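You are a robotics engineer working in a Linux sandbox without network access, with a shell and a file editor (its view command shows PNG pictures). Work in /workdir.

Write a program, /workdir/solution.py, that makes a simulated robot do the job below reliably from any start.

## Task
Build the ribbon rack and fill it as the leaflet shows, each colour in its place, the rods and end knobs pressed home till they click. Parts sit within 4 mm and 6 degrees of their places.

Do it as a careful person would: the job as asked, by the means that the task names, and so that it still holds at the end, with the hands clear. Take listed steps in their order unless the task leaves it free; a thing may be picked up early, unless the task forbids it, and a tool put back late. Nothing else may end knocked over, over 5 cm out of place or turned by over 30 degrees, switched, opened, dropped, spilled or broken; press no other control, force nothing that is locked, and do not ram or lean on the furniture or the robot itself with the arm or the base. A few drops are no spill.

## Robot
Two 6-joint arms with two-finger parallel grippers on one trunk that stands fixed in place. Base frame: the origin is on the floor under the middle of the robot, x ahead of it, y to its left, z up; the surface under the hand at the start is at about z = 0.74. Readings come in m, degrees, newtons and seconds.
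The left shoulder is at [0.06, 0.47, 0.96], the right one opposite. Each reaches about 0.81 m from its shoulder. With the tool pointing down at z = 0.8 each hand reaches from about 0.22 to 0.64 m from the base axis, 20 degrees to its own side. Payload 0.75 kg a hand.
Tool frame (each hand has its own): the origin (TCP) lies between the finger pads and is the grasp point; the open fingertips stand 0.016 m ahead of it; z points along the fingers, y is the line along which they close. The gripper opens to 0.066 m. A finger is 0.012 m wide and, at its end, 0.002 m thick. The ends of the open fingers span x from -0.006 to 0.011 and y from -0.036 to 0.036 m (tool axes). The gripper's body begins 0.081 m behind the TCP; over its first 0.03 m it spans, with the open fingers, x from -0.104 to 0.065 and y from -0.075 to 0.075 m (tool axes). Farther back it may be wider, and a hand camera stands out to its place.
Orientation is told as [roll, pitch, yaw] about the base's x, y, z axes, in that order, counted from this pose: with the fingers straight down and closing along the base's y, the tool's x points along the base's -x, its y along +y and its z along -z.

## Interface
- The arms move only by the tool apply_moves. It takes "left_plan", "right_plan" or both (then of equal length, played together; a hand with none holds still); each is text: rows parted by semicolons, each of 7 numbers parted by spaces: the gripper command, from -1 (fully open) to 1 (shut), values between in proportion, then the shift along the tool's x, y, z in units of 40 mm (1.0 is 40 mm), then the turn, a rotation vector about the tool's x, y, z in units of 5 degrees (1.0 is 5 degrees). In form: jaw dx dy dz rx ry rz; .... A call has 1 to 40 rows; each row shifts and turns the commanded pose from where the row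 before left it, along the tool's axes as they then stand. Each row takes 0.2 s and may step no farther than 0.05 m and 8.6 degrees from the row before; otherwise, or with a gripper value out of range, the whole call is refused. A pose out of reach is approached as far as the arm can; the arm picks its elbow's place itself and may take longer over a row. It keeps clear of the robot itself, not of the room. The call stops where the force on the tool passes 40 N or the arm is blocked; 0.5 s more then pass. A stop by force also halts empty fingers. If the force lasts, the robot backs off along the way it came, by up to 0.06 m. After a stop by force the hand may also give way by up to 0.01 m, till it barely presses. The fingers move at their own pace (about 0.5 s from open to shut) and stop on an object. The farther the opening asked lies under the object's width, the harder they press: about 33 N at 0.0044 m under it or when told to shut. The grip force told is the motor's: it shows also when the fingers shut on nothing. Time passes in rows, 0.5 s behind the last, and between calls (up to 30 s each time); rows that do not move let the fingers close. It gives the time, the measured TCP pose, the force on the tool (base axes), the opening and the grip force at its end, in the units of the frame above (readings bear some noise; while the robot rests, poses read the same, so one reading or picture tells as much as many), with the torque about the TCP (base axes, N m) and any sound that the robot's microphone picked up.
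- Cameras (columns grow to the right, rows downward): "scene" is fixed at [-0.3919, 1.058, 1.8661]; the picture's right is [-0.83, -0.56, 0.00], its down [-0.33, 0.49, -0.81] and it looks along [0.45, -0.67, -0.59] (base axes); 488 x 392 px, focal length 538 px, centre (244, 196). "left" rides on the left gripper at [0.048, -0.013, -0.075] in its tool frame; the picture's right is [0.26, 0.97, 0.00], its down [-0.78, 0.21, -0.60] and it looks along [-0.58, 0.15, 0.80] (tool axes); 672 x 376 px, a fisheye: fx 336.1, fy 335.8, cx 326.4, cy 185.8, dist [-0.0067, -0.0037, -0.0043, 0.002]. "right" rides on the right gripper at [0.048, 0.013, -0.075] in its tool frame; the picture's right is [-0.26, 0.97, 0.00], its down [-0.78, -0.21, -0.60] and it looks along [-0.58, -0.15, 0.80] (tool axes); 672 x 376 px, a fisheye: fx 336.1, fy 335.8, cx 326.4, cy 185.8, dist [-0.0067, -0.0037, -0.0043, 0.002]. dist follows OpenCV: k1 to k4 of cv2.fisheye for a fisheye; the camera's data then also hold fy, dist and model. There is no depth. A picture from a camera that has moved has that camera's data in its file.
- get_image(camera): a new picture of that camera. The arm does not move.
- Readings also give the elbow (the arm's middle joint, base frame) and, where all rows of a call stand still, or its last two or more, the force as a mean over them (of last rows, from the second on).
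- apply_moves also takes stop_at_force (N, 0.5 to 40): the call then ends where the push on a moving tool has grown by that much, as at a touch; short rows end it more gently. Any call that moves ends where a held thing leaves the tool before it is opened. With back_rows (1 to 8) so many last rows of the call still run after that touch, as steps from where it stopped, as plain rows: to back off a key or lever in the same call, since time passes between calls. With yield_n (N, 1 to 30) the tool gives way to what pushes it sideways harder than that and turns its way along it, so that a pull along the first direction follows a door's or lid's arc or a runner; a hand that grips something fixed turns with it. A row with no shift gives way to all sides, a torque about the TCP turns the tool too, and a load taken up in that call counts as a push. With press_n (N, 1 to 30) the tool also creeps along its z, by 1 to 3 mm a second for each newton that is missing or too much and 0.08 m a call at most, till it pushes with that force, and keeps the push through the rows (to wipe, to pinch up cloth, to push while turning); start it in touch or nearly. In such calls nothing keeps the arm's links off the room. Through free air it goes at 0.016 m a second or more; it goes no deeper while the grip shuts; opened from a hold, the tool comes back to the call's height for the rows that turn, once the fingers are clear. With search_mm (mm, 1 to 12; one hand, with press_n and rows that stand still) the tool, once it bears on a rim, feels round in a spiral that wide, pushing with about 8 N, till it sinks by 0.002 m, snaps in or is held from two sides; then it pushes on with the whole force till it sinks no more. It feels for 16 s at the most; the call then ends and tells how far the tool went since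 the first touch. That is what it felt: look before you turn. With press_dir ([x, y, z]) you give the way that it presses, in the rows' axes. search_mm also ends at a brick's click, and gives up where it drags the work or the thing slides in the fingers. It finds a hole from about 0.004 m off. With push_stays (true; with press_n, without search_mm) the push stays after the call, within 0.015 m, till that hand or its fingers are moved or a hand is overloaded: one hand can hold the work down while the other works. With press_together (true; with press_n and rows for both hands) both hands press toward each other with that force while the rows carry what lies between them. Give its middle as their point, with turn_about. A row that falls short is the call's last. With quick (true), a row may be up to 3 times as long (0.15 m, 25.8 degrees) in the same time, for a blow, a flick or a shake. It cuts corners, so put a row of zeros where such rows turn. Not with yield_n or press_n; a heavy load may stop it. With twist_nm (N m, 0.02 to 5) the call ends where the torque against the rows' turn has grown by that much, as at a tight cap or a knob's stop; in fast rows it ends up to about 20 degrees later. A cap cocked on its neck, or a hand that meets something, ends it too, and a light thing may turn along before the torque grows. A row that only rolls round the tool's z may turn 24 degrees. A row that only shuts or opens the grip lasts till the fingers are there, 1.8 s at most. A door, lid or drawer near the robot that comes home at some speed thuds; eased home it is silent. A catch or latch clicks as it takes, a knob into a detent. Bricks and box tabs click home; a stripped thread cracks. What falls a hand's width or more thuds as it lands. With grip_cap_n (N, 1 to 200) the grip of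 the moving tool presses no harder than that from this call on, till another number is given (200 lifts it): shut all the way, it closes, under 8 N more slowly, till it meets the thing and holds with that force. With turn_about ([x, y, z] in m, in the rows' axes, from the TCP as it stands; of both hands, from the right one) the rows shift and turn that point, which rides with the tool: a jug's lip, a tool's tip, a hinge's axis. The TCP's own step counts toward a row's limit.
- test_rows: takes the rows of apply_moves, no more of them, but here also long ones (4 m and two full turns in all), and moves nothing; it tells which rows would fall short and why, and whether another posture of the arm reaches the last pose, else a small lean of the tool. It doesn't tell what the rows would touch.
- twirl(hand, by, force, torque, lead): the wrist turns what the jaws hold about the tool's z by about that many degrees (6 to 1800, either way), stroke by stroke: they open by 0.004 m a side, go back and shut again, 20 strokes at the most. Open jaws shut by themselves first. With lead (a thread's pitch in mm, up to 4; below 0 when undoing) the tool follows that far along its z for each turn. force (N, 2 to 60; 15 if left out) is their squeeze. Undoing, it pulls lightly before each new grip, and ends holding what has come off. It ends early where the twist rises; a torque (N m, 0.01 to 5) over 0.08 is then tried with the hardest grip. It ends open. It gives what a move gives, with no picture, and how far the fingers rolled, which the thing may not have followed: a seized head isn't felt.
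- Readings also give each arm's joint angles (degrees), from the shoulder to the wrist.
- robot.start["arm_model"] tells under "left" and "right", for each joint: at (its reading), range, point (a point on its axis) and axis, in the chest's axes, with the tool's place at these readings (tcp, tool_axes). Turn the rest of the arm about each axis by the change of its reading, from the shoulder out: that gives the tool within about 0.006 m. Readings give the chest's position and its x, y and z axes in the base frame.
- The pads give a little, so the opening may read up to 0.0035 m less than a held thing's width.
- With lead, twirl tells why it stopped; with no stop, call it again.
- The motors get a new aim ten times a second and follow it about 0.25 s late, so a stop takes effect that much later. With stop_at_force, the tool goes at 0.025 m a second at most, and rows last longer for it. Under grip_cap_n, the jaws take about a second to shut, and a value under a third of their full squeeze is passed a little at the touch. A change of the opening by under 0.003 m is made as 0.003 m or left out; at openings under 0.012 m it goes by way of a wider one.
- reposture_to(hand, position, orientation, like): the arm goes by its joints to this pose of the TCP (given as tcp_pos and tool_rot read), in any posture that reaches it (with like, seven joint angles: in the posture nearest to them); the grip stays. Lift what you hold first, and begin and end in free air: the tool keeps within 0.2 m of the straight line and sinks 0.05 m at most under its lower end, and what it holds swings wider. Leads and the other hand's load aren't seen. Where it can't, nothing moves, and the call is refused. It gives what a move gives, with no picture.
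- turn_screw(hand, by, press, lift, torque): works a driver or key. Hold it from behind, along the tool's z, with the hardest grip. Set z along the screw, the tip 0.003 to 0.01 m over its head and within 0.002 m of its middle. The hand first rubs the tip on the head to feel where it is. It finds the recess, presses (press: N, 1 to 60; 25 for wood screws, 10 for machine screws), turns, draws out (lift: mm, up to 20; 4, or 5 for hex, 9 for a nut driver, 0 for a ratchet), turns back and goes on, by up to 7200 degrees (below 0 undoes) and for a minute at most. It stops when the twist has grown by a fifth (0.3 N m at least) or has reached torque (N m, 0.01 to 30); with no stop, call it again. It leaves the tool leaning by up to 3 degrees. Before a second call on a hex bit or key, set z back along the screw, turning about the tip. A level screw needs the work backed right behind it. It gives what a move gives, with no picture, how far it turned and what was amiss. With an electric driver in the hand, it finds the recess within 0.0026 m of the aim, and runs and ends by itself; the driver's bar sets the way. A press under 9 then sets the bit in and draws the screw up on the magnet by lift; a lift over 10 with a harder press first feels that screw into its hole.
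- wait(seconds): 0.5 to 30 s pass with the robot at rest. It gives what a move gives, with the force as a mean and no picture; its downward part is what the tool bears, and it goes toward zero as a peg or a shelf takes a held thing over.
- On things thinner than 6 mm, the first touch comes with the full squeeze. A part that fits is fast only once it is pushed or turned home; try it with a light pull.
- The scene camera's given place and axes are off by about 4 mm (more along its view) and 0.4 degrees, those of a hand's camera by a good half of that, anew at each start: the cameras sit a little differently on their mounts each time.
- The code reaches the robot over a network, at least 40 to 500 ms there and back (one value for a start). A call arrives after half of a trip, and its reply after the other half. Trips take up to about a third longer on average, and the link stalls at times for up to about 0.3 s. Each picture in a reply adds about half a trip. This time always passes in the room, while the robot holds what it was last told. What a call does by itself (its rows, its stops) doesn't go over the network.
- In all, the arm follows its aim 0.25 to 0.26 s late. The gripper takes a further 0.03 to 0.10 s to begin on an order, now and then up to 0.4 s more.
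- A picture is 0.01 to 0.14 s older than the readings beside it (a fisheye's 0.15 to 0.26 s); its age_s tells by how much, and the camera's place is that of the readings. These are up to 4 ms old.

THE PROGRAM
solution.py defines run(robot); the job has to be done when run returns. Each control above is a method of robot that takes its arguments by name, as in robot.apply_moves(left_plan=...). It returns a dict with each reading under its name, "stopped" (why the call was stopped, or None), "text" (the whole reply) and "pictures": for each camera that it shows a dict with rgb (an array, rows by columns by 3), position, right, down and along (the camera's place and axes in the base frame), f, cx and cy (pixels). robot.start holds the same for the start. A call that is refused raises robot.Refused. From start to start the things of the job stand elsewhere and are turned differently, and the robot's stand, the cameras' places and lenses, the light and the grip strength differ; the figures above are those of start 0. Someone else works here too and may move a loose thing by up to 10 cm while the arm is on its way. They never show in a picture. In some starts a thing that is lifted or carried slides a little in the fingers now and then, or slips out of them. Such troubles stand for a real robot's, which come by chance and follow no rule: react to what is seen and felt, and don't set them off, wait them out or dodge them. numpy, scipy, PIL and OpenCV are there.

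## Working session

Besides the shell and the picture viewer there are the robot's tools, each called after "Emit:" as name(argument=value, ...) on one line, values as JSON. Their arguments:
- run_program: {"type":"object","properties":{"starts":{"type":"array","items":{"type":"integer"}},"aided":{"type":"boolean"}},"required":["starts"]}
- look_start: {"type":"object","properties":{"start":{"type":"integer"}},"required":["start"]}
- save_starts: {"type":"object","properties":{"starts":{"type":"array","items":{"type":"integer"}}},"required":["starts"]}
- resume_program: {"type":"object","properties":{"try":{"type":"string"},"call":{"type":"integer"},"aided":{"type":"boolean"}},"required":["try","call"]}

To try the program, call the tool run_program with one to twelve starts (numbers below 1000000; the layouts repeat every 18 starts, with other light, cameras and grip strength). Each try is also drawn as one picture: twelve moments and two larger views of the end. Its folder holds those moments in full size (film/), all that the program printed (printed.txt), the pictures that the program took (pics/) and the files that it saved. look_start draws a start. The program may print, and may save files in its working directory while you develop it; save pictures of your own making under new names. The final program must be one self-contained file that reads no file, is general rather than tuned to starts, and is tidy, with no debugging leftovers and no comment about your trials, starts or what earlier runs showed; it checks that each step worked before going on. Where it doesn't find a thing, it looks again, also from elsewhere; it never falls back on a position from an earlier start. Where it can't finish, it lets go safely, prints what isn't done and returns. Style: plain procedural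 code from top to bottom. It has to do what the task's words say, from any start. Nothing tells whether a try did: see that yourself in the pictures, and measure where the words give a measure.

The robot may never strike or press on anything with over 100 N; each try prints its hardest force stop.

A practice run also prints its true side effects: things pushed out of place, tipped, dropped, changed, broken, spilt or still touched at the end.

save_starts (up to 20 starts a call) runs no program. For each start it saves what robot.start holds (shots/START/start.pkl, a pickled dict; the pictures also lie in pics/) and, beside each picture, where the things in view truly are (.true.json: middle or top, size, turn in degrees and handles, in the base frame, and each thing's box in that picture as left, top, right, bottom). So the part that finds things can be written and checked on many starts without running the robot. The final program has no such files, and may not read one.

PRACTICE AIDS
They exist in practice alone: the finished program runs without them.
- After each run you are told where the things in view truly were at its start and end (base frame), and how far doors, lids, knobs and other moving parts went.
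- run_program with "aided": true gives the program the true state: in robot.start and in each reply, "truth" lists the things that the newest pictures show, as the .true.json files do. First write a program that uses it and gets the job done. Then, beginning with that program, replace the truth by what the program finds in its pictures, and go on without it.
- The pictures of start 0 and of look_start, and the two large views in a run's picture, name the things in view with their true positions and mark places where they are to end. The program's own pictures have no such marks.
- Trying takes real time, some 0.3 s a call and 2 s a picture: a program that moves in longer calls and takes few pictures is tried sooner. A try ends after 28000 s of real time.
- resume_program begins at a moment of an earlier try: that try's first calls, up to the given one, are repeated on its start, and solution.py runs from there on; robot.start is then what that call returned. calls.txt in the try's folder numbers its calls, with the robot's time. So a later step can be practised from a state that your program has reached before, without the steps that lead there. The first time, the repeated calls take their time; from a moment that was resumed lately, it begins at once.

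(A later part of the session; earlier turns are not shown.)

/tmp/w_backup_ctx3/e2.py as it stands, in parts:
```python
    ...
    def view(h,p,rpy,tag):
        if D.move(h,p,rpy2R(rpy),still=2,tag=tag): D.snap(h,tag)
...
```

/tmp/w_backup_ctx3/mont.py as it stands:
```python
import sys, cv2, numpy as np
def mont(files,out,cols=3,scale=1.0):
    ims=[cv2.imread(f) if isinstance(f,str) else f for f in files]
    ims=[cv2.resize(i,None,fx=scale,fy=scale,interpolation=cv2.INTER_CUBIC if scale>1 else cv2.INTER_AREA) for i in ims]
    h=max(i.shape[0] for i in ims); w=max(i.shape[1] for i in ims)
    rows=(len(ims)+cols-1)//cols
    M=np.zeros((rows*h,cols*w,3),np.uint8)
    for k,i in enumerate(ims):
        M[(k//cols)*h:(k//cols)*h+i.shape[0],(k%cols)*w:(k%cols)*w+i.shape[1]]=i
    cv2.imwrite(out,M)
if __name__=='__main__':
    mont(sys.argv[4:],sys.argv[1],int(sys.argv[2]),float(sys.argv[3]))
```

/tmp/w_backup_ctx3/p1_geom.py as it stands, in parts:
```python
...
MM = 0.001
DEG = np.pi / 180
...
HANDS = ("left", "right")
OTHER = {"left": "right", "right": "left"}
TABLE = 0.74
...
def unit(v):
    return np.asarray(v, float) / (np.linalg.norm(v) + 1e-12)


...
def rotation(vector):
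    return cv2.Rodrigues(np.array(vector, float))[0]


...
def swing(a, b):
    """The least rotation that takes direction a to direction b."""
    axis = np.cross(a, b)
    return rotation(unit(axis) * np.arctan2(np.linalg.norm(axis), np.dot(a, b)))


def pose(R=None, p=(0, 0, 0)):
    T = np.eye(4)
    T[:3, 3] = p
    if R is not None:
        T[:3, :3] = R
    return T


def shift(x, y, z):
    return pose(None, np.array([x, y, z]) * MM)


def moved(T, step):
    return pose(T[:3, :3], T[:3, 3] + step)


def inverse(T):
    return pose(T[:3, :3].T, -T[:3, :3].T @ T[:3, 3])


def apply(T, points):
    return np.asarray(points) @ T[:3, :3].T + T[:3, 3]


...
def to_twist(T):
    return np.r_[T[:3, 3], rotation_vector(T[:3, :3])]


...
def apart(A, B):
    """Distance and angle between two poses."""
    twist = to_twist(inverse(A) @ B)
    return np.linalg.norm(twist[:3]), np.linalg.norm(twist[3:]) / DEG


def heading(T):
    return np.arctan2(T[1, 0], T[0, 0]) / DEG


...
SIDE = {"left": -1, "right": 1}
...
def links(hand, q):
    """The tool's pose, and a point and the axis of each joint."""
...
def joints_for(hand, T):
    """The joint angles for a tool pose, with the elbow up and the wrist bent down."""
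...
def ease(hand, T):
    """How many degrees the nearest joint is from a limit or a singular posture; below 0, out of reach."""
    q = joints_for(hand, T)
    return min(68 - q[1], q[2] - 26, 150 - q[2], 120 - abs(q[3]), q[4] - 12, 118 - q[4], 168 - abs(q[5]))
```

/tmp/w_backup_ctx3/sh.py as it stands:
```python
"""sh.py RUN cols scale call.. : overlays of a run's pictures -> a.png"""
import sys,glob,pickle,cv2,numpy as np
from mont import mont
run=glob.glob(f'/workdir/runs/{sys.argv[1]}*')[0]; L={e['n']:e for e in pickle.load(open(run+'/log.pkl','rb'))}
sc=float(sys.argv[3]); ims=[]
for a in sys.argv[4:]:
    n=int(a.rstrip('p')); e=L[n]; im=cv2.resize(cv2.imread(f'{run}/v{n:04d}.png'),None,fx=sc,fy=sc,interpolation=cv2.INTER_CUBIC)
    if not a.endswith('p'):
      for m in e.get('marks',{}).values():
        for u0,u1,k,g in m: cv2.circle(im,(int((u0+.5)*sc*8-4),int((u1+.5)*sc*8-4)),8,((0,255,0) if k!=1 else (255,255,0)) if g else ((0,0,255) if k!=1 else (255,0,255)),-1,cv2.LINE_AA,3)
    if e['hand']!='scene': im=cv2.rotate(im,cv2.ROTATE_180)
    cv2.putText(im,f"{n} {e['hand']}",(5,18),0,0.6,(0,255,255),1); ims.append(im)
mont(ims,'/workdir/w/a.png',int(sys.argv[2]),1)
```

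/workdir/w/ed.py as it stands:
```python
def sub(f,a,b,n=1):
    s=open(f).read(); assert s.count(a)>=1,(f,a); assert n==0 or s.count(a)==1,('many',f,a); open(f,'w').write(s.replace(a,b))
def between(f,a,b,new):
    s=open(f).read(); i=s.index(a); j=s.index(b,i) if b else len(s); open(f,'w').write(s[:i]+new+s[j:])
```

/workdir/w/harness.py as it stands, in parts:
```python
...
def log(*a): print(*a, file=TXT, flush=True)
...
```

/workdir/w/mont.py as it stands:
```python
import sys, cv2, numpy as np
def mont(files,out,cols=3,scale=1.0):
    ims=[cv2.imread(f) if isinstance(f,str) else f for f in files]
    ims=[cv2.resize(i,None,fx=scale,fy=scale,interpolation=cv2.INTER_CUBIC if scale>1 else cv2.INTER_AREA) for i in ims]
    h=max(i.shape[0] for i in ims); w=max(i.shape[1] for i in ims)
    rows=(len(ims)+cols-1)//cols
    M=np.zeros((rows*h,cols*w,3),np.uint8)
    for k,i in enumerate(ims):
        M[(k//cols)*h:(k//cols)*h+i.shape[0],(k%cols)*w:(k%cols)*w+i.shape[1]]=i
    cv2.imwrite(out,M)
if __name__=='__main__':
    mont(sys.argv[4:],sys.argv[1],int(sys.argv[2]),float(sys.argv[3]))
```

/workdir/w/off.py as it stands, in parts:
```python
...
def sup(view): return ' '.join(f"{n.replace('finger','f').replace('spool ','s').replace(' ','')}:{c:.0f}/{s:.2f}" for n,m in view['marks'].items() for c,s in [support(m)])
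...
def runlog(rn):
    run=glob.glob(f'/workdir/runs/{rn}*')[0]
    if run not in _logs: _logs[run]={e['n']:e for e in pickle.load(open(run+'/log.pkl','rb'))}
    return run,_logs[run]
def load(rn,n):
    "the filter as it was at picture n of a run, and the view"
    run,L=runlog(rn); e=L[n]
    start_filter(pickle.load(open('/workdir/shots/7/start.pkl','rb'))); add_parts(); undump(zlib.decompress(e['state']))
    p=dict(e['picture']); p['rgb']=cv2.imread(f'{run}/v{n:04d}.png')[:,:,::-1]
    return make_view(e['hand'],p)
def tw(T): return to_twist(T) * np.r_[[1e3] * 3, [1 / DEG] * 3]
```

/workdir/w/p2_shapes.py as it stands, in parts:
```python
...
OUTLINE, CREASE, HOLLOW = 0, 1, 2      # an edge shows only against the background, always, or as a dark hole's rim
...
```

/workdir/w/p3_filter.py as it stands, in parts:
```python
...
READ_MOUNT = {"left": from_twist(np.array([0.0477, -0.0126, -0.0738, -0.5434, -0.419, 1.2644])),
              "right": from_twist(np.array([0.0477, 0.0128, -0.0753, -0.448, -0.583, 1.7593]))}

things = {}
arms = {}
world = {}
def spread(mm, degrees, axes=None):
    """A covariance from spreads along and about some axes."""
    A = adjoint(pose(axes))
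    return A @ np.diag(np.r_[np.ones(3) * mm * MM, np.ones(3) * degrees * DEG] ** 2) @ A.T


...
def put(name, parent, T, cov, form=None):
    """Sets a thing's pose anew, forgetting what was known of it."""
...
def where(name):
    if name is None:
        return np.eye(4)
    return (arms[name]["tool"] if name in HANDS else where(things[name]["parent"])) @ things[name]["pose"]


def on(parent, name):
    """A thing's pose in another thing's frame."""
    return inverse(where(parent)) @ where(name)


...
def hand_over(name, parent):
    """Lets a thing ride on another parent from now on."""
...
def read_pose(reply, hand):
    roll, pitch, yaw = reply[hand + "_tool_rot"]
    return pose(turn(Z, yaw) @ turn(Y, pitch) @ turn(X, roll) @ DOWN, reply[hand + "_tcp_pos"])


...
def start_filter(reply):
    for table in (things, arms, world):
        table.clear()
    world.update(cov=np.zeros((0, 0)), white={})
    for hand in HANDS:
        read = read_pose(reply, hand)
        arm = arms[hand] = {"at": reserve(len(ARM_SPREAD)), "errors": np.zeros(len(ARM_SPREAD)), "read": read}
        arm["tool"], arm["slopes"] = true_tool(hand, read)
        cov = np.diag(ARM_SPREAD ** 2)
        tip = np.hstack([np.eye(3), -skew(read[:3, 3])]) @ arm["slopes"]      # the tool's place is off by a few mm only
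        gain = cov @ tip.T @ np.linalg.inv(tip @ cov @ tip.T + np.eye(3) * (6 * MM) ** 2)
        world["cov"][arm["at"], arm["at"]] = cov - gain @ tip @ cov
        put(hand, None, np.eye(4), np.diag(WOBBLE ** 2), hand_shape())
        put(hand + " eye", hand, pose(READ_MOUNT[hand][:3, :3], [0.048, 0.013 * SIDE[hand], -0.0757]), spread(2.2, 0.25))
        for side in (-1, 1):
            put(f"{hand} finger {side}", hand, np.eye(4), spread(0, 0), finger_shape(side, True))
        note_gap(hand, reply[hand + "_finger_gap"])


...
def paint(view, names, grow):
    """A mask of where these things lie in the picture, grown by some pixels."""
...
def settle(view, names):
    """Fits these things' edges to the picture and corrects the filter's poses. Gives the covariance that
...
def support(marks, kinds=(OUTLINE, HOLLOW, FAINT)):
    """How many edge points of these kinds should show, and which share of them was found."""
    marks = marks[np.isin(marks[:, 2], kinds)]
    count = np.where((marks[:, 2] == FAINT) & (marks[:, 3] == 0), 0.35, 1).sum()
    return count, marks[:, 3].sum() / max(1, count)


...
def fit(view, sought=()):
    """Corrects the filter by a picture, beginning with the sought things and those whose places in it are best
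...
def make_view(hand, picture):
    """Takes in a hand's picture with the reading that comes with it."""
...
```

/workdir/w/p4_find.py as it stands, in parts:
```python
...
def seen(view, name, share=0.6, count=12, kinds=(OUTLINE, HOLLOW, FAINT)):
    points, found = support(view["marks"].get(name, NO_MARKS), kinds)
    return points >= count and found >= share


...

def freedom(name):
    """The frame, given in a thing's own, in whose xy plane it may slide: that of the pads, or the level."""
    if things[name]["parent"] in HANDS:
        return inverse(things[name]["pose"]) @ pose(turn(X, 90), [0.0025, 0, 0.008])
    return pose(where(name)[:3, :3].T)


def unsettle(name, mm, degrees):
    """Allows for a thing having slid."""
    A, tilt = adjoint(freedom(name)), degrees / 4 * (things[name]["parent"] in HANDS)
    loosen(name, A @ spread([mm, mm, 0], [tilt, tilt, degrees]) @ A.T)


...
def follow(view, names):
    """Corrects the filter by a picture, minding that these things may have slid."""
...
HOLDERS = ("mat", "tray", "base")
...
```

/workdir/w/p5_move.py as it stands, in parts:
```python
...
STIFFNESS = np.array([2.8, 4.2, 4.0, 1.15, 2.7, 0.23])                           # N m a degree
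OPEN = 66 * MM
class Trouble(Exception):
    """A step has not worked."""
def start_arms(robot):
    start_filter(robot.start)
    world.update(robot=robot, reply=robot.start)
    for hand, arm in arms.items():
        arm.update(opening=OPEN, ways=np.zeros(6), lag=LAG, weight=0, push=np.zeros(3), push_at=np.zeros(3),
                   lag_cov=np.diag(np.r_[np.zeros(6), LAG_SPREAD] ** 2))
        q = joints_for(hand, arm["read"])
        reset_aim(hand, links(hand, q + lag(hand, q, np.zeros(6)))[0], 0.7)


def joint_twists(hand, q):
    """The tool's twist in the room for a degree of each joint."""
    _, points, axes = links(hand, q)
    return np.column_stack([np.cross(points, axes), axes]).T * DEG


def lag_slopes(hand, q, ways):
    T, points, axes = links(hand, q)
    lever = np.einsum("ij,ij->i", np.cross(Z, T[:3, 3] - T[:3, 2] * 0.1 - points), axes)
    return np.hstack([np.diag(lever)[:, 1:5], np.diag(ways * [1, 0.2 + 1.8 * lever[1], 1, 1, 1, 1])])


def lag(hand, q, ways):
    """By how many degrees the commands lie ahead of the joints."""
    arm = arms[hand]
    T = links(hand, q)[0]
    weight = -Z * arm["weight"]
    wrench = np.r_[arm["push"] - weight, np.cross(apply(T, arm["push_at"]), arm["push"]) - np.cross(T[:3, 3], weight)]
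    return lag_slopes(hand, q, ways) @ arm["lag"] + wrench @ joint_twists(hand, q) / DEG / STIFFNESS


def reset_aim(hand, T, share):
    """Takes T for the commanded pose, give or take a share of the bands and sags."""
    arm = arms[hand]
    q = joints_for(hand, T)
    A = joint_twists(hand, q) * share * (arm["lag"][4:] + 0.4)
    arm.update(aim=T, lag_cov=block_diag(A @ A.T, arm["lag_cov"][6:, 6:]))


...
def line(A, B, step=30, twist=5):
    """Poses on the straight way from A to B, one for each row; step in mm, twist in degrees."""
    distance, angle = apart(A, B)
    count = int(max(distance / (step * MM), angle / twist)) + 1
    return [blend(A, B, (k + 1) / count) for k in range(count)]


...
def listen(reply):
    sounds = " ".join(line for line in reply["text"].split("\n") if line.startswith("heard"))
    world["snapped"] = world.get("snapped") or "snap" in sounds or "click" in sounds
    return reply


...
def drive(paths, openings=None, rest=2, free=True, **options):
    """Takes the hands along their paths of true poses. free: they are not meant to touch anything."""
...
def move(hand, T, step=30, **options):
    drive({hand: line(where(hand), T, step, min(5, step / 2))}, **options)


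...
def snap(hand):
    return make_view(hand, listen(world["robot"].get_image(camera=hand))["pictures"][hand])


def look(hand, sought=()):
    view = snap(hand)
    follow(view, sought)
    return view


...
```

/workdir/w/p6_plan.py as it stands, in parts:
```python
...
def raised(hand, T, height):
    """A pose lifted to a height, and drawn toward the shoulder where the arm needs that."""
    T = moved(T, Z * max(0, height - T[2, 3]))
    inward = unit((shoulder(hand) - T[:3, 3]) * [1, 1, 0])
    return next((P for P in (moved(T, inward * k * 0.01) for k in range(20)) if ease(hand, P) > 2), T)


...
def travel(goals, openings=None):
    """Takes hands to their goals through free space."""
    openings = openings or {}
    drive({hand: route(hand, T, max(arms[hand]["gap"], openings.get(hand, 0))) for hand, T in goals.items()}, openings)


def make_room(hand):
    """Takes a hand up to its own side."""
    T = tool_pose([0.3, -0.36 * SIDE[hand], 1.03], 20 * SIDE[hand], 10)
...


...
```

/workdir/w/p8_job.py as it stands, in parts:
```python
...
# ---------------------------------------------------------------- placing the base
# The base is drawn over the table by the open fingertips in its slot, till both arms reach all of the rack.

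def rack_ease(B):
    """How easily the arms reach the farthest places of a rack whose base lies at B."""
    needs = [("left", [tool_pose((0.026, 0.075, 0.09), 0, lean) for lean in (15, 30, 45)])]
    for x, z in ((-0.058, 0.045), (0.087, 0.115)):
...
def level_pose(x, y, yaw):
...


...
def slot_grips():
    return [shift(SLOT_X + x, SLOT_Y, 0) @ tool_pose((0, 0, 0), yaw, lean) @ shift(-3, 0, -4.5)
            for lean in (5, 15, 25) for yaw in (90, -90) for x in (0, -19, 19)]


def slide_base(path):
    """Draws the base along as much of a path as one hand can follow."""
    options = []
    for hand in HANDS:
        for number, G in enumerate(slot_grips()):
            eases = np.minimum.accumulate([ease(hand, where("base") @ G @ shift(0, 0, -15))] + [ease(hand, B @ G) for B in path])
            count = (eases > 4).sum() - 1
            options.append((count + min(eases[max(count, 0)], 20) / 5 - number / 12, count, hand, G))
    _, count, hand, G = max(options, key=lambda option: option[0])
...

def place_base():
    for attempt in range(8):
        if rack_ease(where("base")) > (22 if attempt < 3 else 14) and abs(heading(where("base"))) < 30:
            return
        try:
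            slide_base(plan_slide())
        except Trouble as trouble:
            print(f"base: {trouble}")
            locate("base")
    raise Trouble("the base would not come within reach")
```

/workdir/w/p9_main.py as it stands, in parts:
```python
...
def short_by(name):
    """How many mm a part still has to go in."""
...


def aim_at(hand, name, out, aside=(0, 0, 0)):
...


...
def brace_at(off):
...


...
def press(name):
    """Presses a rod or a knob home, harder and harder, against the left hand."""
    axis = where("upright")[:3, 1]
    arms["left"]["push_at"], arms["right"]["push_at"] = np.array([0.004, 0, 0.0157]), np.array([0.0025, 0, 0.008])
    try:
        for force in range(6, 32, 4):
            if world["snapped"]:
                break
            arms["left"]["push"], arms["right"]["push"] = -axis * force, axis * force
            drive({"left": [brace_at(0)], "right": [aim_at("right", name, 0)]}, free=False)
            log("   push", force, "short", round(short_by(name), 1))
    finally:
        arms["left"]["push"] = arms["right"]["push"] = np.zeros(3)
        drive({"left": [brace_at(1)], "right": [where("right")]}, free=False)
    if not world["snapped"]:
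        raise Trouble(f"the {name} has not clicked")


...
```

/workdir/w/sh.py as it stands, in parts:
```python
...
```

```bash
cd /workdir/w; python3 - <<'E'
from ed import *
sub('p4_find.py','''def freedom(name)''','''def find_eye(view):
    """Finds how a camera sits on its hand by the fingers' outlines. Gives the share of them that was found."""
    hand, fits = view["hand"], []
    eye, fingers = hand + " eye", [f"{hand} finger {side}" for side in (-1, 1)]
    for step in np.ndindex(3, 3, 3):
        put(eye, hand, moved(MOUNT[hand], (np.array(step) - 1) * 3 * MM), spread(1.5, 0.2))
        share = support(np.vstack(list(settle(view, fingers)[1].values())))[1]
        fits.append((share - apart(MOUNT[hand], things[eye]["pose"])[0] * 4, things[eye]["pose"]))
    share, T = max(fits, key=lambda option: option[0])
    put(eye, hand, pose(MOUNT[hand][:3, :3], T[:3, 3]), spread(0.8, 0.25))
    return share


def freedom(name)''')
sub('p3_filter.py','''
things = {}''','''MOUNT = {hand: pose(READ_MOUNT[hand][:3, :3], [0.048, 0.013 * SIDE[hand], -0.0757]) for hand in HANDS}

things = {}''')
sub('p3_filter.py','pose(READ_MOUNT[hand][:3, :3], [0.048, 0.013 * SIDE[hand], -0.0757]), spread(2.2, 0.25))','MOUNT[hand], spread(2.2, 0.25))')
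E
cat > t15.py <<'E'
from off import *
for s in sorted(map(int,os.listdir('/workdir/shots'))):
    st=pickle.load(open(f'/workdir/shots/{s}/start.pkl','rb')); start_filter(st); row=[]
    for h in HANDS:
        v=make_view(h,st['pictures'][h]); t=time.time(); sh=find_eye(v); t=time.time()-t; fit(v); fit(v)
        d=things[h+' eye']['pose']
        row.append(f"{sh:.2f} {(d[:3,3]-MOUNT[h][:3,3])*1e3} {np.linalg.norm(tw(inverse(MOUNT[h])@d)[3:]):.2f} "+'/'.join('%.2f'%support(m)[1] for m in v['marks'].values()))
    print(s,' | '.join(row))
print(t)
E
python3 t15.py; grep -n "def main" -A28 x1.py | cut -c1-220 | head -5; grep -n "yaw\|turn(Z" x[2-4].py x7.py x9.py x10.py | cut -c1-220 | head
```

```text
0 1.00 [ 1.06 -0.15 -0.3 ] 0.26 1.00/1.00 | 0.99 [-1.66  0.25  0.96] 0.23 1.00/1.00
1 0.97 [ 3.15  1.52 -1.58] 0.40 1.00/0.95 | 0.99 [ 1.61 -0.36  0.44] 0.24 0.99/1.00
2 0.99 [ 0.8  -0.35  2.09] 0.25 1.00/1.00 | 0.98 [ 1.89  0.9  -1.58] 0.11 0.99/1.00
3 0.99 [-0.82  1.66  2.25] 0.27 1.00/1.00 | 0.99 [-1.12  0.78  2.14] 0.16 1.00/1.00
4 0.98 [ 3.1   2.45 -1.22] 0.34 0.99/0.99 | 0.95 [-2.25  0.96  3.34] 0.13 0.92/1.00
5 0.98 [ 2.85 -2.74 -1.92] 0.33 1.00/1.00 | 1.00 [-0.58  0.17 -0.47] 0.20 0.97/1.00
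6 0.99 [-1.43 -0.6   0.47] 0.26 1.00/1.00 | 0.98 [1.07 0.08 0.19] 0.24 0.97/0.99
7 0.99 [-3.01 -1.73  1.04] 0.27 1.00/1.00 | 1.00 [-0.49  0.05  0.97] 0.14 1.00/1.00
8 0.98 [-3.2   0.47  2.71] 0.14 1.00/0.99 | 0.99 [ 0.39  1.41 -2.25] 0.28 1.00/1.00
9 0.97 [ 2.09 -1.87 -4.08] 0.15 0.99/1.00 | 0.99 [-3.03 -0.12 -0.73] 0.11 1.00/1.00
10 0.98 [ 2.33  0.3  -0.75] 0.22 1.00/0.97 | 0.98 [-0.72  0.41 -4.19] 0.35 0.97/1.00
11 0.99 [-1.94  0.42  3.11] 0.20 0.99/1.00 | 0.98 [-0.42 -0.85 -0.06] 0.27 1.00/0.97
12 0.99 [ 0.82  1.   -2.6 ] 0.32 1.00/0.99 | 0.99 [ 1.76 -1.63  0.12] 0.03 1.00/1.00
13 0.97 [-2.43  2.63 -0.13] 0.13 0.99/0.99 | 0.98 [ 2.74 -1.58 -4.44] 0.04 0.99/1.00
14 0.98 [-0.13  2.88 -0.69] 0.25 0.99/0.99 | 0.98 [-1.79 -2.37  1.63] 0.30 0.99/1.00
15 0.99 [-0.61  0.35 -1.47] 0.32 1.00/0.99 | 0.98 [-1.35  1.05  3.62] 0.22 1.00/1.00
16 0.98 [-3.37  2.44  1.38] 0.25 1.00/0.99 | 0.99 [ 0.66  0.53 -1.8 ] 0.14 0.99/0.99
17 0.98 [-3.77 -0.04  2.12] 0.09 1.00/1.00 | 0.97 [ 1.76 -2.94 -4.28] 0.27 0.99/0.99
101 0.99 [-0.2  -0.78 -0.14] 0.18 1.00/0.97 | 0.98 [ 0.84 -1.76 -0.86] 0.27 1.00/0.97
102 0.98 [-1.02  2.99 -0.09] 0.31 0.99/1.00 | 0.99 [-0.85  0.24  1.84] 0.23 0.97/1.00
103 0.99 [-0.69  0.14 -1.49] 0.24 1.00/0.99 | 0.99 [-1.35 -0.85  1.16] 0.06 0.99/1.00
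104 0.99 [ 1.1  -1.1  -1.75] 0.35 1.00/1.00 | 0.99 [-3.25  0.31  1.03] 0.05 1.00/1.00
105 0.99 [ 0.83 -1.77  1.14] 0.32 1.00/1.00 | 0.99 [-0.2  -0.63 -1.73] 0.20 1.00/1.00
106 0.98 [ 2.62  1.02 -4.97] 0.35 1.00/0.99 | 0.98 [-1.17  2.84 -2.85] 0.30 1.00/0.99
107 0.99 [-2.55  0.76  1.61] 0.17 1.00/1.00 | 0.99 [ 1.38 -0.26 -1.35] 0.16 1.00/0.99
108 0.99 [-0.62 -0.27  0.2 ] 0.11 0.99/1.00 | 0.99 [ 2.25 -0.09 -0.64] 0.12 1.00/1.00
109 0.96 [-1.09  3.22  2.8 ] 0.15 0.97/0.97 | 0.97 [-2.1   0.94  5.59] 0.14 0.99/1.00
110 0.98 [-0.07 -2.5  -0.56] 0.26 1.00/0.96 | 0.99 [-0.64 -1.1   1.83] 0.14 1.00/1.00
111 1.00 [-0.42  0.62  0.48] 0.47 1.00/1.00 | 0.96 [1.32 1.62 0.18] 0.50 1.00/0.91
112 0.97 [ 2.6   1.48 -2.88] 0.22 1.00/0.97 | 0.98 [ 0.5  -0.48  1.16] 0.19 0.96/1.00
113 0.98 [ 1.41  0.21 -0.5 ] 0.26 0.97/1.00 | 0.96 [ 3.28 -1.1   4.3 ] 0.11 0.96/1.00
114 0.99 [ 0.28 -0.98 -0.34] 0.19 0.99/0.99 | 0.98 [-1.13 -1.8  -1.65] 0.29 1.00/0.99
115 0.99 [ 0.9   1.05 -3.06] 0.27 1.00/0.99 | 0.99 [ 1.49  0.79 -1.33] 0.17 0.99/1.00
116 0.98 [ 0.14 -1.45 -2.1 ] 0.33 1.00/0.96 | 0.99 [-1.81 -0.06  1.81] 0.25 1.00/1.00
117 0.98 [-3.32  0.01  1.3 ] 0.22 1.00/1.00 | 0.99 [-0.48 -2.07 -2.37] 0.05 1.00/1.00
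118 0.99 [ 1.12  2.54 -0.08] 0.26 1.00/0.99 | 0.98 [-2.87  0.02  0.41] 0.24 0.97/0.99
119 0.99 [-1.78 -1.35  0.25] 0.27 1.00/0.99 | 0.99 [-1.93  0.7   0.17] 0.16 0.99/1.00
120 0.97 [-2.81  0.39  4.52] 0.22 0.99/1.00 | 0.98 [ 1.34 -0.7  -3.57] 0.13 0.99/1.00
0.8566248416900635
7:def main():
8-    survey(); mark('survey')
9-    travel({'left': tool_pose([0.3, 0.3, 1.05], -30, 10)})
10-    h = 'right'
11-    def at(z, dx=0, dy=0): return where('base') @ shift(SLOT_X + dx, SLOT_Y + dy, z) @ tool_pose([0, 0, 0], 90, 5)
x3.py:16:            G = {h: tool_pose(shoulder(h) * [1, 1, 0] + [r * np.cos(b * DEG), SIDE[h] * r * np.sin(b * DEG), z], SIDE[h] * b, rng.uniform(0, 35)) @ pose(turn(X, rng.uniform(-20, 20)) @ turn(Z, rng.uniform(-60, 6
```

```bash
cd /workdir/w; cat > t16.py <<'E'
from off import *
for s,calls in (('16',(2,3,17,22)),('3',(2,3,22)),('17',(2,3,22))):
  for n in calls:
    v=load('020_start'+s,n); h=v['hand']; a=(things[h+' eye']['pose'][:3,3]-MOUNT[h][:3,3])*1e3
    sh=find_eye(v); print(s,n,h,a,round(sh,2),(things[h+' eye']['pose'][:3,3]-MOUNT[h][:3,3])*1e3, v['lens']['f'],v['lens']['cx'])
st=pickle.load(open(f'/workdir/shots/16/start.pkl','rb')); print({k:v for k,v in st['pictures']['left'].items() if k!='rgb'}); print(st['left_tcp_pos'],st['left_finger_gap'])
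E
python3 t16.py; sed -n 7,40p x1.py | cut -c1-200
```

```text
16 2 left [0. 0. 0.] 0.98 [-3.25  2.44  1.27] 336.1 326.4
16 3 right [0. 0. 0.] 0.99 [ 0.58  0.5  -1.61] 336.1 326.4
16 17 left [-0.35  0.95  0.49] 0.96 [-3.28  2.45  1.23] 336.1 326.4
16 22 right [ 0.43  0.46 -0.56] 0.91 [ 0.62  0.53 -1.54] 336.1 326.4
3 2 left [0. 0. 0.] 0.99 [-0.76  1.57  2.15] 336.1 326.4
3 3 right [0. 0. 0.] 0.99 [-0.98  0.71  1.99] 336.1 326.4
3 22 right [-0.31  0.09  0.38] 0.96 [-0.93  0.64  1.87] 336.1 326.4
17 2 left [0. 0. 0.] 0.98 [-3.75 -0.1   2.03] 336.1 326.4
17 3 right [0. 0. 0.] 0.96 [ 1.59 -2.88 -4.21] 336.1 326.4
17 22 right [-3.11  1.73  9.15] 0.98 [ 1.55 -2.83 -4.23] 336.1 326.4
{'position': array([ 0.31, -0.02,  1.03]), 'right': array([-0.26,  0.97,  0.02]), 'down': array([0.78, 0.2 , 0.59]), 'along': array([ 0.57,  0.17, -0.81]), 'f': 336.1, 'cx': 326.4, 'cy': 185.8, 'fy': 335.8, 'dist': array([-0.01, -0.  , -0.  ,  0.  ]), 'model': 'fisheye', 'age_s': 0.223}
[0.3533, -0.007, 0.9583] 0.0659
def main():
    survey(); mark('survey')
    travel({'left': tool_pose([0.3, 0.3, 1.05], -30, 10)})
    h = 'right'
    def at(z, dx=0, dy=0): return where('base') @ shift(SLOT_X + dx, SLOT_Y + dy, z) @ tool_pose([0, 0, 0], 90, 5)
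    log('ease', ease(h, at(0)), joints_for(h, at(0)))
    travel({h: at(90)}); look(h)
    servo(h, lambda: at(50), 4, 0.2)
    servo(h, lambda: at(30), 4, 0.2)
    servo(h, lambda: at(30, 2, 0), 3, 0.2)
    servo(h, lambda: at(30, 2, -2), 3, 0.2)
    servo(h, lambda: at(31, 0, -2), 3, 0.2)
    servo(h, lambda: at(22), 4, 0.3)
    mark('over')
    move(h, at(1), 5); look(h)
    mark('in')
    B, G = where('base'), on('base', h)
    for a in (-10, -20, -35, -50):
        hand_over('base', h)
        drive({h: [B @ pose(turn(Z, b)) @ G for b in np.linspace(heading(inverse(B) @ where('base')), a, 6)[1:]]}, free=False)
        hand_over('base', None); loosen('base', spread([4, 4, 0], [0, 0, 3]))
        log('lag', joints_for(h, arms[h]['aim']) - joints_for(h, arms[h]['read']), world['reply'][h + '_wrist_torque'])
        look(h, ['base']); log('base', tw(inverse(B) @ where('base')))
    move(h, moved(where(h), Z * 0.1)); look(h)
```

```bash
cd /workdir/w; cat > t16.py <<'E'
from off import *
run,L=runlog('020_start16')
for n in (2,5,8,15,17):
    v=load('020_start16',n); h=v['hand']; E=lambda: ((things[h+' eye']['pose'][:3,3]-MOUNT[h][:3,3])*1e3, np.sqrt(np.diag(world['cov'])[things[h+' eye']['at']])*1e3)
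    print(n,h,*E()); fit(v); print('   ',*E(),sup(v)[:60], tw(things[h+' finger 1']['pose']))
E
python3 t16.py
```

```text
2 left [0. 0. 0.] [2.2  2.2  2.2  4.36 4.36 4.36]
    [0. 0. 0.] [2.2  2.2  2.2  4.36 4.36 4.36]  [ 0.   32.95  0.    0.    0.    0.  ]
5 left [ 0.57  0.02 -0.02] [2.15 2.14 2.11 4.33 4.34 4.35]
    [-0.22  0.39  0.21] [2.03 2.1  2.04 4.29 4.3  4.32] mat:109/0.92 upright:127/1.00 rod1:41/0.88 rod2:39/0.90 rod3 [ 0.   32.95  0.    0.    0.    0.  ]
8 left [-0.22  0.39  0.21] [2.03 2.1  2.04 4.29 4.3  4.32]
    [-3.31  2.4   1.4 ] [0.26 0.2  0.24 2.12 2.57 1.41] leftf-1:77/0.99 leftf1:77/1.00 mat:57/0.75 upright:98/1.00 r [ 0.   32.95  0.    0.    0.    0.  ]
15 left [-0.26  0.74  0.53] [1.91 2.   1.96 4.14 4.2  4.27]
    [-0.29  0.8   0.52] [1.88 1.99 1.95 4.12 4.19 4.26] mat:110/0.96 tray:20/0.95 base:125/0.97 upright:48/0.96 rod1 [ 0.   32.95  0.    0.    0.    0.  ]
17 left [-0.35  0.95  0.49] [1.87 1.99 1.94 4.12 4.19 4.26]
    [-0.42  0.83  0.54] [1.87 1.92 1.92 4.11 4.18 4.26] mat:141/0.87 base:80/0.93 bar:93/0.94 upright:33/1.00 rod1:5 [ 0.   32.95  0.    0.    0.    0.  ]
```

```bash
cd /workdir/w; cat > t17.py <<'E'
from off import *
for rn in ('020_start2','020_start16','020_start3'):
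  run,L=runlog(rn); prev=None
  for n,e in L.items():
    if 'reply' not in e: continue
    r=e['reply']; h='right' if 'right_plan' in e['kw'] else 'left'
    R=read_pose(r,h)
    if R[2,3]<0.80 and prev is not None and n<75:
        aim=e['aim'][h]
        q=joints_for(h,aim)-joints_for(h,R)
        print(rn[-2:],n,h[0],'aim-read',((aim[:3,3]-R[:3,3])*1e3).round(),round(apart(aim,R)[1],1),q.round(1),'F',r.get(h+'_mean force'),'T',r[h+'_wrist_torque'],'g',round(r[h+'_finger_gap']*1e3,1),(r['stopped'] or '')[:60][25:])
    prev=e
E
python3 t17.py
```

```text
t2 21 r aim-read [2. 3. 5.] 0.8 [ 0.2 -0.1 -0.8 -0.3  0.4 -0.2] F [1.41, 1.46, 1.67] T [-0.07, 0.12, 0.0] g 66.0 
t2 23 r aim-read [5. 5. 5.] 1.3 [ 0.1  0.1 -1.1 -0.  -0.3 -0.2] F [-6.4, -6.73, 2.77] T [0.03, -0.05, -0.06] g 65.8 
t2 24 r aim-read [11. -3. 19.] 2.1 [-0.8 -2.1  0.1 -0.9  0.1 -0.3] F [5.87, 12.33, -1.52] T [-0.03, 0.05, -0.18] g 65.8 
t2 26 r aim-read [ 4.  3. 14.] 5.1 [-0.2 -1.6 -0.   0.5  0.2  4.4] F [6.96, 6.68, 0.58] T [-0.25, -0.27, 1.04] g 65.8 
t2 28 r aim-read [-14.  16.  14.] 21.8 [ 2.5 -2.   1.  -0.4 -0.8 24.5] F None T [0.02, -0.01, -0.03] g 66.0 and): the arm was blocked (hand on 
t2 36 r aim-read [-0.  3.  5.] 0.9 [ 0.3 -0.7  0.3 -0.2 -0.4  0.3] F [-0.61, -0.93, 1.32] T [-0.07, 0.11, 0.01] g 66.0 
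t2 38 r aim-read [-0.  2. -2.] 1.0 [ 0.2  0.1  0.2  0.  -0.9 -0.6] F [-2.79, -4.51, 13.51] T [-0.24, -0.31, -0.25] g 65.3 
t2 39 r aim-read [ 1.  6. 14.] 4.9 [ 0.1 -1.5 -0.   1.  -0.1  4. ] F [6.13, 1.63, 1.65] T [-0.38, -0.22, 1.0] g 65.8 
t2 41 r aim-read [ 5.  5. 16.] 4.8 [-0.2 -1.7 -0.2  0.1 -0.1  4. ] F [0.38, 0.62, -0.6] T [-0.29, -0.11, 0.88] g 65.5 
t2 43 r aim-read [-11.  11.  -2.] 18.8 [ 1.6  0.9 -1.6  0.4  1.2 20.1] F None T [-0.06, 0.04, -0.04] g 66.0 and): the arm was blocked (hand on 
t2 51 r aim-read [2. 0. 3.] 0.6 [-0.2 -0.4  0.2  0.  -0.3  0.1] F [0.36, 1.41, 1.8] T [-0.12, 0.1, 0.0] g 66.0 
t2 53 r aim-read [1. 1. 2.] 0.2 [ 0.  -0.1 -0.1 -0.1  0.   0.1] F [0.54, -0.31, 2.83] T [-0.06, 0.18, -0.03] g 66.0 
t2 54 r aim-read [-1.  2.  3.] 5.4 [-0.2 -0.4  0.1  1.3 -0.3  4.5] F [-1.07, -6.89, 7.11] T [-0.4, -0.21, 1.25] g 65.7 
t2 56 r aim-read [ 3. 13.  3.] 18.0 [-0.2  1.3 -3.2  2.   0.3 16.9] F None T [-0.16, 0.09, 0.01] g 65.8 and): the arm was blocked (hand on 
t2 65 l aim-read [ 1. -4.  5.] 0.9 [ 0.1 -0.2 -0.7 -0.2  0.  -0.1] F [-1.8, 3.9, 1.4] T [-0.01, 0.03, -0.04] g 66.0 
t2 67 l aim-read [ 4. -3.  3.] 1.3 [-0.1 -0.3  0.1 -0.4 -1.   0.3] F [-3.7, 7.87, 2.67] T [0.13, 0.07, 0.05] g 66.0 
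t2 68 l aim-read [ 5. -6. 21.] 4.7 [-0.  -2.2  0.2 -0.5 -0.6 -4. ] F [2.18, -7.0, -0.45] T [0.01, 0.12, 0.95] g 65.3 
t2 70 l aim-read [13.  3. 13.] 1.4 [-1.3 -1.3 -0.  -0.2 -0.2 -1.4] F [-2.93, -6.42, 4.88] T [0.39, 0.06, 0.22] g 65.4 
16 21 r aim-read [ 0. -2. -1.] 0.2 [-0.3 -0.   0.3  0.3 -0.3 -0.6] F [1.27, 1.36, 2.06] T [-0.09, 0.13, 0.02] g 65.9 
16 23 r aim-read [-0. -0.  1.] 0.4 [-0.  -0.2  0.3  0.1 -0.4 -0.4] F [1.24, 1.0, 2.94] T [-0.08, 0.12, 0.03] g 65.9 
16 24 r aim-read [-7.  4.  5.] 0.5 [ 1.  -1.2  0.9  0.5 -0.1  0.6] F [12.19, 1.31, 2.44] T [-0.19, 0.23, 0.17] g 64.8 
16 26 r aim-read [-29.  19.   2.] 16.5 [ 5.6 -1.7  2.8 -1.3 -2.2 23.1] F None T [0.02, -0.12, -0.02] g 65.9 and): the force on the tool passed 
16 36 r aim-read [-1.  1.  1.] 0.5 [ 0.1 -0.2  0.3  0.2 -0.3 -0.5] F [1.76, 0.83, 2.24] T [-0.11, 0.16, 0.03] g 65.9 
16 38 r aim-read [-1.  0. -2.] 0.4 [ 0.1  0.4 -0.1  0.  -0.1 -0.1] F [0.52, 0.36, 4.61] T [-0.03, 0.1, 0.01] g 65.9 
16 39 r aim-read [-3.  6.  6.] 1.8 [ 0.9 -1.1  0.5  0.4 -0.5  2. ] F [9.01, 0.0, 1.43] T [0.02, 0.41, 0.44] g 65.1 
16 41 r aim-read [6. 5. 3.] 4.3 [-0.1 -0.1 -0.7  0.3 -0.5  3.7] F [-2.16, -3.65, 0.85] T [-0.09, 0.02, 0.86] g 65.6 
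16 43 r aim-read [-11.  22.  -6.] 23.9 [ 3.8  2.2 -2.5 -1.7  0.6 29.1] F None T [-0.13, 0.09, 0.01] g 65.9 and): the force on the tool passed 
16 51 r aim-read [-2.  1. -0.] 0.5 [ 0.4 -0.2  0.5 -0.1 -0.8  0.2] F [1.22, 0.7, 2.02] T [-0.13, 0.11, 0.02] g 65.9 
16 53 r aim-read [-3.  0. -4.] 0.5 [ 0.4  0.4  0.5 -0.2 -1.1  0. ] F [-2.19, -4.5, 14.13] T [-0.3, -0.3, -0.24] g 65.9 
16 54 r aim-read [-1.  1.  5.] 4.5 [-0.  -0.9  0.4  0.6 -0.2  3.9] F [3.79, 0.4, 5.47] T [0.2, 0.22, 0.98] g 65.9 
16 56 r aim-read [-9. 25. -3.] 26.0 [ 4.3  2.  -2.9 -2.7  0.7 32.4] F None T [0.0, 0.05, 0.05] g 65.9 and): the force on the tool passed 
16 64 r aim-read [-3.  1.  1.] 0.3 [ 0.4 -0.5  0.5  0.3 -0.2  0.2] F [1.55, 1.12, 2.51] T [-0.11, 0.15, 0.01] g 65.9 
16 66 r aim-read [-3.  0. -4.] 0.5 [ 0.3  0.3  0.7  0.3 -1.3 -0.4] F [-3.72, -5.51, 18.62] T [-0.29, -0.36, -0.22] g 65.9 
16 67 r aim-read [-1.  2.  5.] 5.0 [ 0.  -0.9  0.3  0.9 -0.1  4.1] F [3.87, 1.97, 5.38] T [-0.16, 0.09, 1.05] g 65.9 
16 69 r aim-read [-5. 16. -5.] 20.6 [ 2.1  2.  -2.4 -0.2  0.6 22.8] F None T [-0.12, 0.08, 0.01] g 65.9 and): the arm was blocked (hand on 
t3 23 r aim-read [1. 1. 4.] 0.7 [-0.2 -0.4  0.   0.5  0.  -0.1] F [0.48, 0.41, 1.45] T [-0.07, -0.05, 0.01] g 66.0 
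t3 25 r aim-read [4. 3. 5.] 1.1 [-0.1 -0.2 -0.8 -0.  -0.  -0.2] F [-6.16, -5.4, 2.88] T [-0.11, 0.08, 0.02] g 66.0 
t3 26 r aim-read [-3.  9. 15.] 2.8 [ 0.6 -1.6  0.3  0.9 -0.3  3.1] F [7.53, 1.31, 3.62] T [-0.24, 0.17, 0.97] g 65.8 
t3 28 r aim-read [ 2.  4. 12.] 1.2 [ 0.2 -1.1 -0.1  0.  -0.2  0.6] F [3.52, 0.93, 2.86] T [-0.09, 0.03, 0.1] g 66.0 
t3 38 l aim-read [ 0. -3.  7.] 1.2 [ 0.1 -0.8  0.2  0.1 -0.7 -0.2] F [1.18, -1.77, 2.04] T [0.13, 0.06, 0.0] g 66.0 
t3 40 l aim-read [ 2. -1.  6.] 0.6 [-0.  -0.5 -0.2 -0.2  0.2  0.1] F [0.35, -2.1, 1.83] T [0.12, 0.12, 0.02] g 66.0 
t3 41 l aim-read [ 3. -5. 22.] 5.4 [ 0.2 -2.3  0.1 -0.8 -0.1 -4. ] F [3.2, -7.18, 0.13] T [-0.08, 0.11, 1.05] g 65.8 
t3 43 l aim-read [ 6.  6. -3.] 1.2 [-0.7  0.3 -0.1 -0.6  0.1 -1.2] F [-5.98, 1.0, 9.29] T [-0.21, 0.25, 0.15] g 66.0 
t3 53 l aim-read [ 2. -3.  6.] 0.7 [-0.1 -0.4 -0.5  0.2  0.1 -0.3] F [0.72, -0.87, 1.73] T [0.12, 0.09, -0.01] g 66.0 
t3 55 l aim-read [ 4. -5.  9.] 1.4 [-0.  -0.5 -0.7 -0.2 -0.1  0.3] F [-2.62, 4.14, 1.82] T [0.12, 0.0, -0.01] g 66.0 
t3 56 l aim-read [ 3. -4. 22.] 5.3 [ 0.2 -2.2 -0.1 -0.8  0.4 -4. ] F [3.72, -7.27, 0.96] T [0.0, 0.2, 1.05] g 65.8 
t3 58 l aim-read [ 6.  7. -4.] 1.2 [-0.8  0.6 -0.4 -0.7  0.7 -1. ] F [-4.73, -0.58, 9.86] T [-0.11, 0.18, 0.15] g 66.0 
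t3 68 l aim-read [ 2. -2.  6.] 0.8 [-0.  -0.5 -0.1  0.2 -0.2 -0. ] F [0.73, -0.78, 1.91] T [0.12, 0.04, -0.04] g 66.0 
t3 70 l aim-read [ 1. -2.  5.] 0.5 [-0.1 -0.3 -0.3  0.3  0.2 -0.5] F [0.66, -1.05, 3.13] T [0.16, 0.08, -0.01] g 66.0 
t3 71 l aim-read [ 5. -5. 22.] 3.2 [-0.  -2.1 -0.2 -0.3  0.  -1.7] F [-1.56, -0.92, 0.8] T [0.04, 0.04, 0.19] g 65.9 
t3 73 l aim-read [ 6.  8. -3.] 1.5 [-0.9  0.3 -0.2 -1.   0.8 -1.1] F [-4.28, -3.68, 6.2] T [-0.27, -0.29, 0.42] g 65.3 
```

```bash
cd /workdir/w; python3 - <<'E'
from off import *
run,L=runlog('020_start16')
for n in (24,26):
    print(L[n]['kw']['right_plan'].replace('; ','\n')); print('\n'.join(l for l in L[n]['reply']['text'].split('\n') if not l.startswith(('left','chest'))))
E
python3 sh.py 020_start16 2 1 22 25 40 42
```

```text
-1.000000 -0.178367 0.168926 -0.295314 0.367625 -0.125576 0.336354
-1.000000 -0.062474 0.268030 0.017587 0.020216 0.015091 0.357668
-1.000000 -0.055768 0.268802 0.016681 0.020093 0.014311 0.357979
-1.000000 0.000000 0.000000 0.000000 0.000000 0.000000 0.000000
-1.000000 0.000000 0.000000 0.000000 0.000000 0.000000 0.000000
clock: 42.5
right_tcp_pos: [0.3544, -0.2287, 0.7775]
right_tool_rot: [-0.3, -5.5, 92.7]
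right_wrist_force: [11.9, 1.2, 2.7]
right_mean force: [12.19, 1.31, 2.44]
right_wrist_torque: [-0.19, 0.23, 0.17]
right_finger_gap: 0.0648
right_grip_force: 0.1
right_joint angles: [37.0, 24.4, 0.0, 116.2, 7.3, 36.2, -61.5]
right_elbow: [0.202, -0.363, 1.2079]
right joints allow a turn about the tool's z of: [230.0, -110.0]
-1.000000 0.003251 -0.074382 0.279816 -0.155747 0.054628 0.711787
-1.000000 -0.102370 0.113952 -0.241888 0.270192 -0.122985 0.615313
-1.000000 -0.056741 0.153201 0.009116 0.057039 0.017613 0.677972
-1.000000 -0.053902 0.152813 0.008686 0.057157 0.015462 0.678278
-1.000000 -0.051129 0.152260 0.008170 0.057396 0.013570 0.678518
-1.000000 -0.048434 0.151552 0.007559 0.057712 0.011965 0.678689
-1.000000 0.000000 0.000000 0.000000 0.000000 0.000000 0.000000
-1.000000 0.000000 0.000000 0.000000 0.000000 0.000000 0.000000
clock: 44.8
right_tcp_pos: [0.3523, -0.2271, 0.779]
right_tool_rot: [-0.8, -5.7, 88.9]
right_wrist_force: [-2.1, -1.5, 0.3]
right_wrist_torque: [0.02, -0.12, -0.02]
right_finger_gap: 0.0659
right_grip_force: 0.0
right_joint angles: [37.7, 23.8, 0.0, 117.0, 6.8, 35.2, -56.6]
right_elbow: [0.1991, -0.363, 1.21]
right joints allow a turn about the tool's z of: [230.0, -120.0]
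stops so far: 1, the hardest at 40 N
stopped in row 5 (right hand): the force on the tool passed its limit at 40 N (the readings are from after the stop); the commanded pose is now the measured one
```

View /workdir/w/a.png

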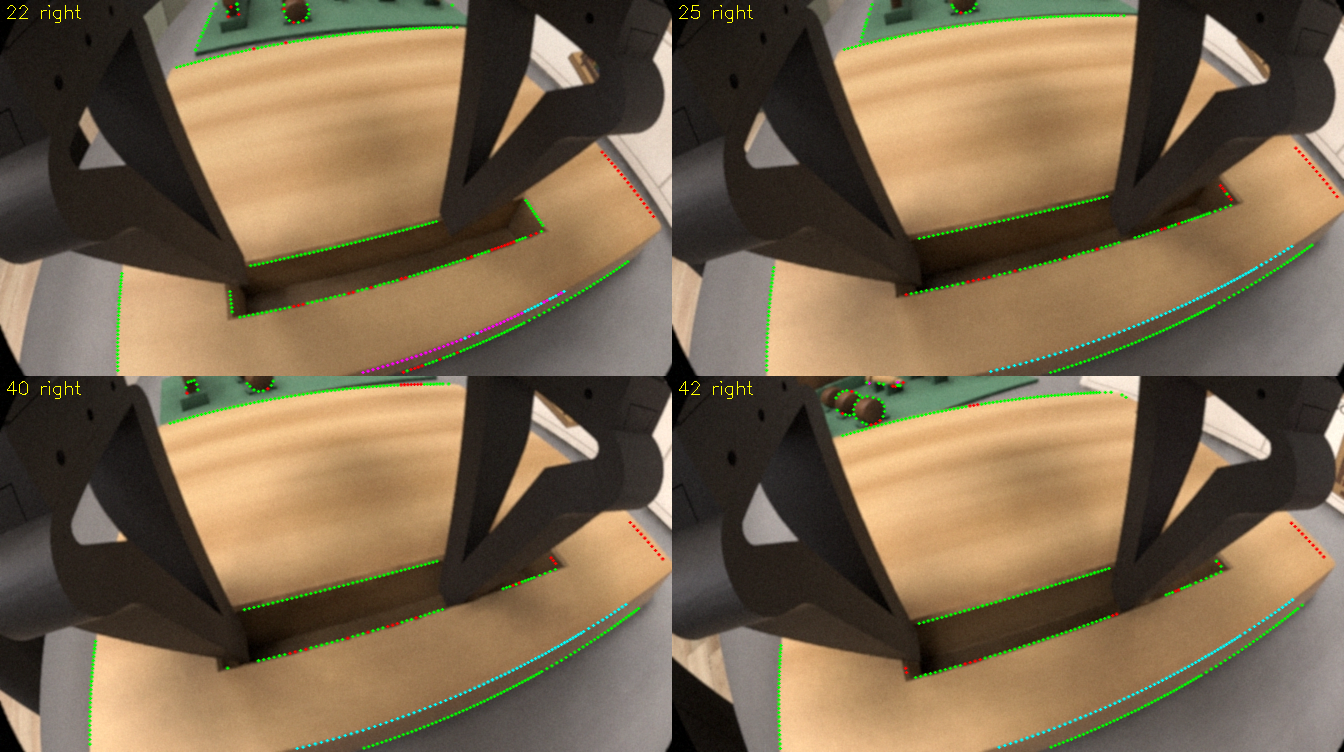

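```bash
cd /workdir/w; python3 - <<'E'
from ed import *
sub('p4_find.py','''    put(eye, hand, pose(MOUNT[hand][:3, :3], T[:3, 3]), spread(0.8, 0.25))
    return share
''','''    put(eye, hand, pose(MOUNT[hand][:3, :3], T[:3, 3]), spread(0.8, 0.25))
    fit(view, fingers)
    view["fingers"] = paint(view, fingers, 5)
    return share
''')
sub('p5_move.py','''    return make_view(hand, listen(world["robot"].get_image(camera=hand))["pictures"][hand])
''','''    view = make_view(hand, listen(world["robot"].get_image(camera=hand))["pictures"][hand])
    if not arms[hand]["sighted"]:
        arms[hand]["sighted"] = find_eye(view) > 0.9
    return view
''')
sub('p5_move.py','''weight=0, push=np.zeros(3), push_at=np.zeros(3),
                   lag_cov''','''weight=0, push=np.zeros(6), sighted=False,
                   lag_cov''')
between('p5_move.py','''    T = links(hand, q)[0]
    weight =''','def reset_aim','''    T = links(hand, q)[0]
    force = arm["push"][:3] + Z * arm["weight"]
    wrench = np.r_[force, np.cross(T[:3, 3], force) + arm["push"][3:]]
    return lag_slopes(hand, q, ways) @ arm["lag"] + wrench @ joint_twists(hand, q) / DEG / STIFFNESS


def push_with(hand, force=(0, 0, 0), point=(0, 0, 0), torque=(0, 0, 0)):
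    """From now on the commands lead by as much as a hand needs for a force at a point of the room and a torque."""
    arms[hand]["push"] = np.r_[force, np.cross(point - where(hand)[:3, 3], force) + torque]


''')
between('p9_main.py','''    axis = where("upright")[:3, 1]
    arms["left"]["push_at"]''','''    if not world["snapped"]:
        raise''','''    axis = where("upright")[:3, 1]
    try:
        for force in range(6, 32, 4):
            if world["snapped"]:
                break
            push_with("left", -axis * force, apply(where("left"), [0.004, 0, 0.0157]))
            push_with("right", axis * force, where(name)[:3, 3])
            drive({"left": [brace_at(0)], "right": [aim_at("right", name, 0)]}, free=False)
            log("   push", force, "short", round(short_by(name), 1))
    finally:
        for hand in HANDS:
            push_with(hand)
        drive({"left": [brace_at(1)], "right": [where("right")]}, free=False)
''')
between('p8_job.py','def slide_base','def place_base','''def drag_to(hand, goal):
    """Draws the base a short way, leading by the force and the torque that its friction takes."""
    B, G = where("base"), on("base", hand)
    G = pose(swing(G[:3, 2], unit(world["slot grip"][:3, 2])) @ G[:3, :3], [G[0, 3], G[1, 3], 0.003])
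    twist = to_twist(inverse(B) @ goal)
    drag = unit([twist[0], twist[1], twist[5] * DRAG_RADIUS]) * DRAG
    push_with(hand, B[:3, :2] @ drag[:2], B[:3, 3], Z * drag[2] * DRAG_RADIUS)
    hand_over("base", hand)
    try:
        drive({hand: [T @ G for T in line(B, goal, 6, 2.5)]}, rest=1, free=False, press_n=1)
    finally:
        push_with(hand)
        B = where("base")
        put("base", None, level_pose(B[0, 3], B[1, 3], heading(B)), spread([5, 5, 0.1], [0.05, 0.05, 3]))
    if not seen(look(hand, ["base"]), "base", 0.7, 40) or apart(where("base"), goal)[0] > 0.05:
        raise Trouble("the base has not followed the hand")
    log("   drag", tw(on("base", hand))[:3].round(1), "short", tw(inverse(where("base")) @ goal).round(1), "base", tw(where("base")).round(), "T", world["reply"][hand + "_wrist_torque"])


def slide_base(path):
    """Draws the base along as much of a path as one hand can follow."""
    options = []
    for hand in HANDS:
        for number, G in enumerate(slot_grips()):
            eases = np.minimum.accumulate([ease(hand, where("base") @ G @ shift(0, 0, -15))] + [ease(hand, B @ G) for B in path])
            count = (eases > 6).sum() - 1
            options.append((count + min(eases[max(count, 0)], 20) / 5 - number / 12, count, hand, G))
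    _, count, hand, G = max(options, key=lambda option: option[0])
    if count < 1:
        raise Trouble("no hand reaches the base's slot")
    world["slot grip"] = G
    make_room(OTHER[hand])
    travel({hand: raised(hand, where("base") @ G, TABLE + 0.1)}, {hand: OPEN})
    for height in (0.022, 0):
        unsettle("base", 2, 1)
        if not seen(look(hand, ["base"]), "base", 0.7, 30, [HOLLOW]):
            raise Trouble("the base is not where it was")
        move(hand, moved(where("base") @ G, Z * height), 15 if height else 6, free=height > 0)
    try:
        for last in list(range(3, count - 1, 4)) + [count - 1]:
            drag_to(hand, path[last])
    finally:
        reset_aim(hand, arms[hand]["aim"], 1.5)
        drive({hand: [where(hand)] + line(where(hand), raised(hand, where(hand), TABLE + 0.075), 8)}, free=False)
    for name in HOLDERS:
        unsettle(name, 3, 1)
    look(hand, ["base"])


''')
sub('p8_job.py','''till both arms reach all of the rack.
''','''till both arms reach all of the rack.

DRAG, DRAG_RADIUS = 8.0, 0.09      # the base's friction in N, and its lever about the middle

''')
sub('p8_job.py','''    G = pose(swing(G[:3, 2], unit(world["slot grip"][:3, 2])) @ G[:3, :3], [G[0, 3], G[1, 3], 0.003])
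''','''    slip = to_twist(pose(G[:3, :3] @ grasp[:3, :3].T))[5]
    G = pose(rotation(Z * slip) @ grasp[:3, :3], [G[0, 3], G[1, 3], grasp[2, 3]])
''')
sub('p8_job.py','def drag_to(hand, goal):','def drag_to(hand, grasp, goal):')
sub('p8_job.py','drag_to(hand, path[last])','drag_to(hand, G, path[last])')
sub('p8_job.py','''    world["slot grip"] = G
''','')
sub('p8_job.py','shift(-3, 0, -4.5)','shift(-3, 0, -3.5)')
E
python3 build.py x12
```

```text
(no output)
```

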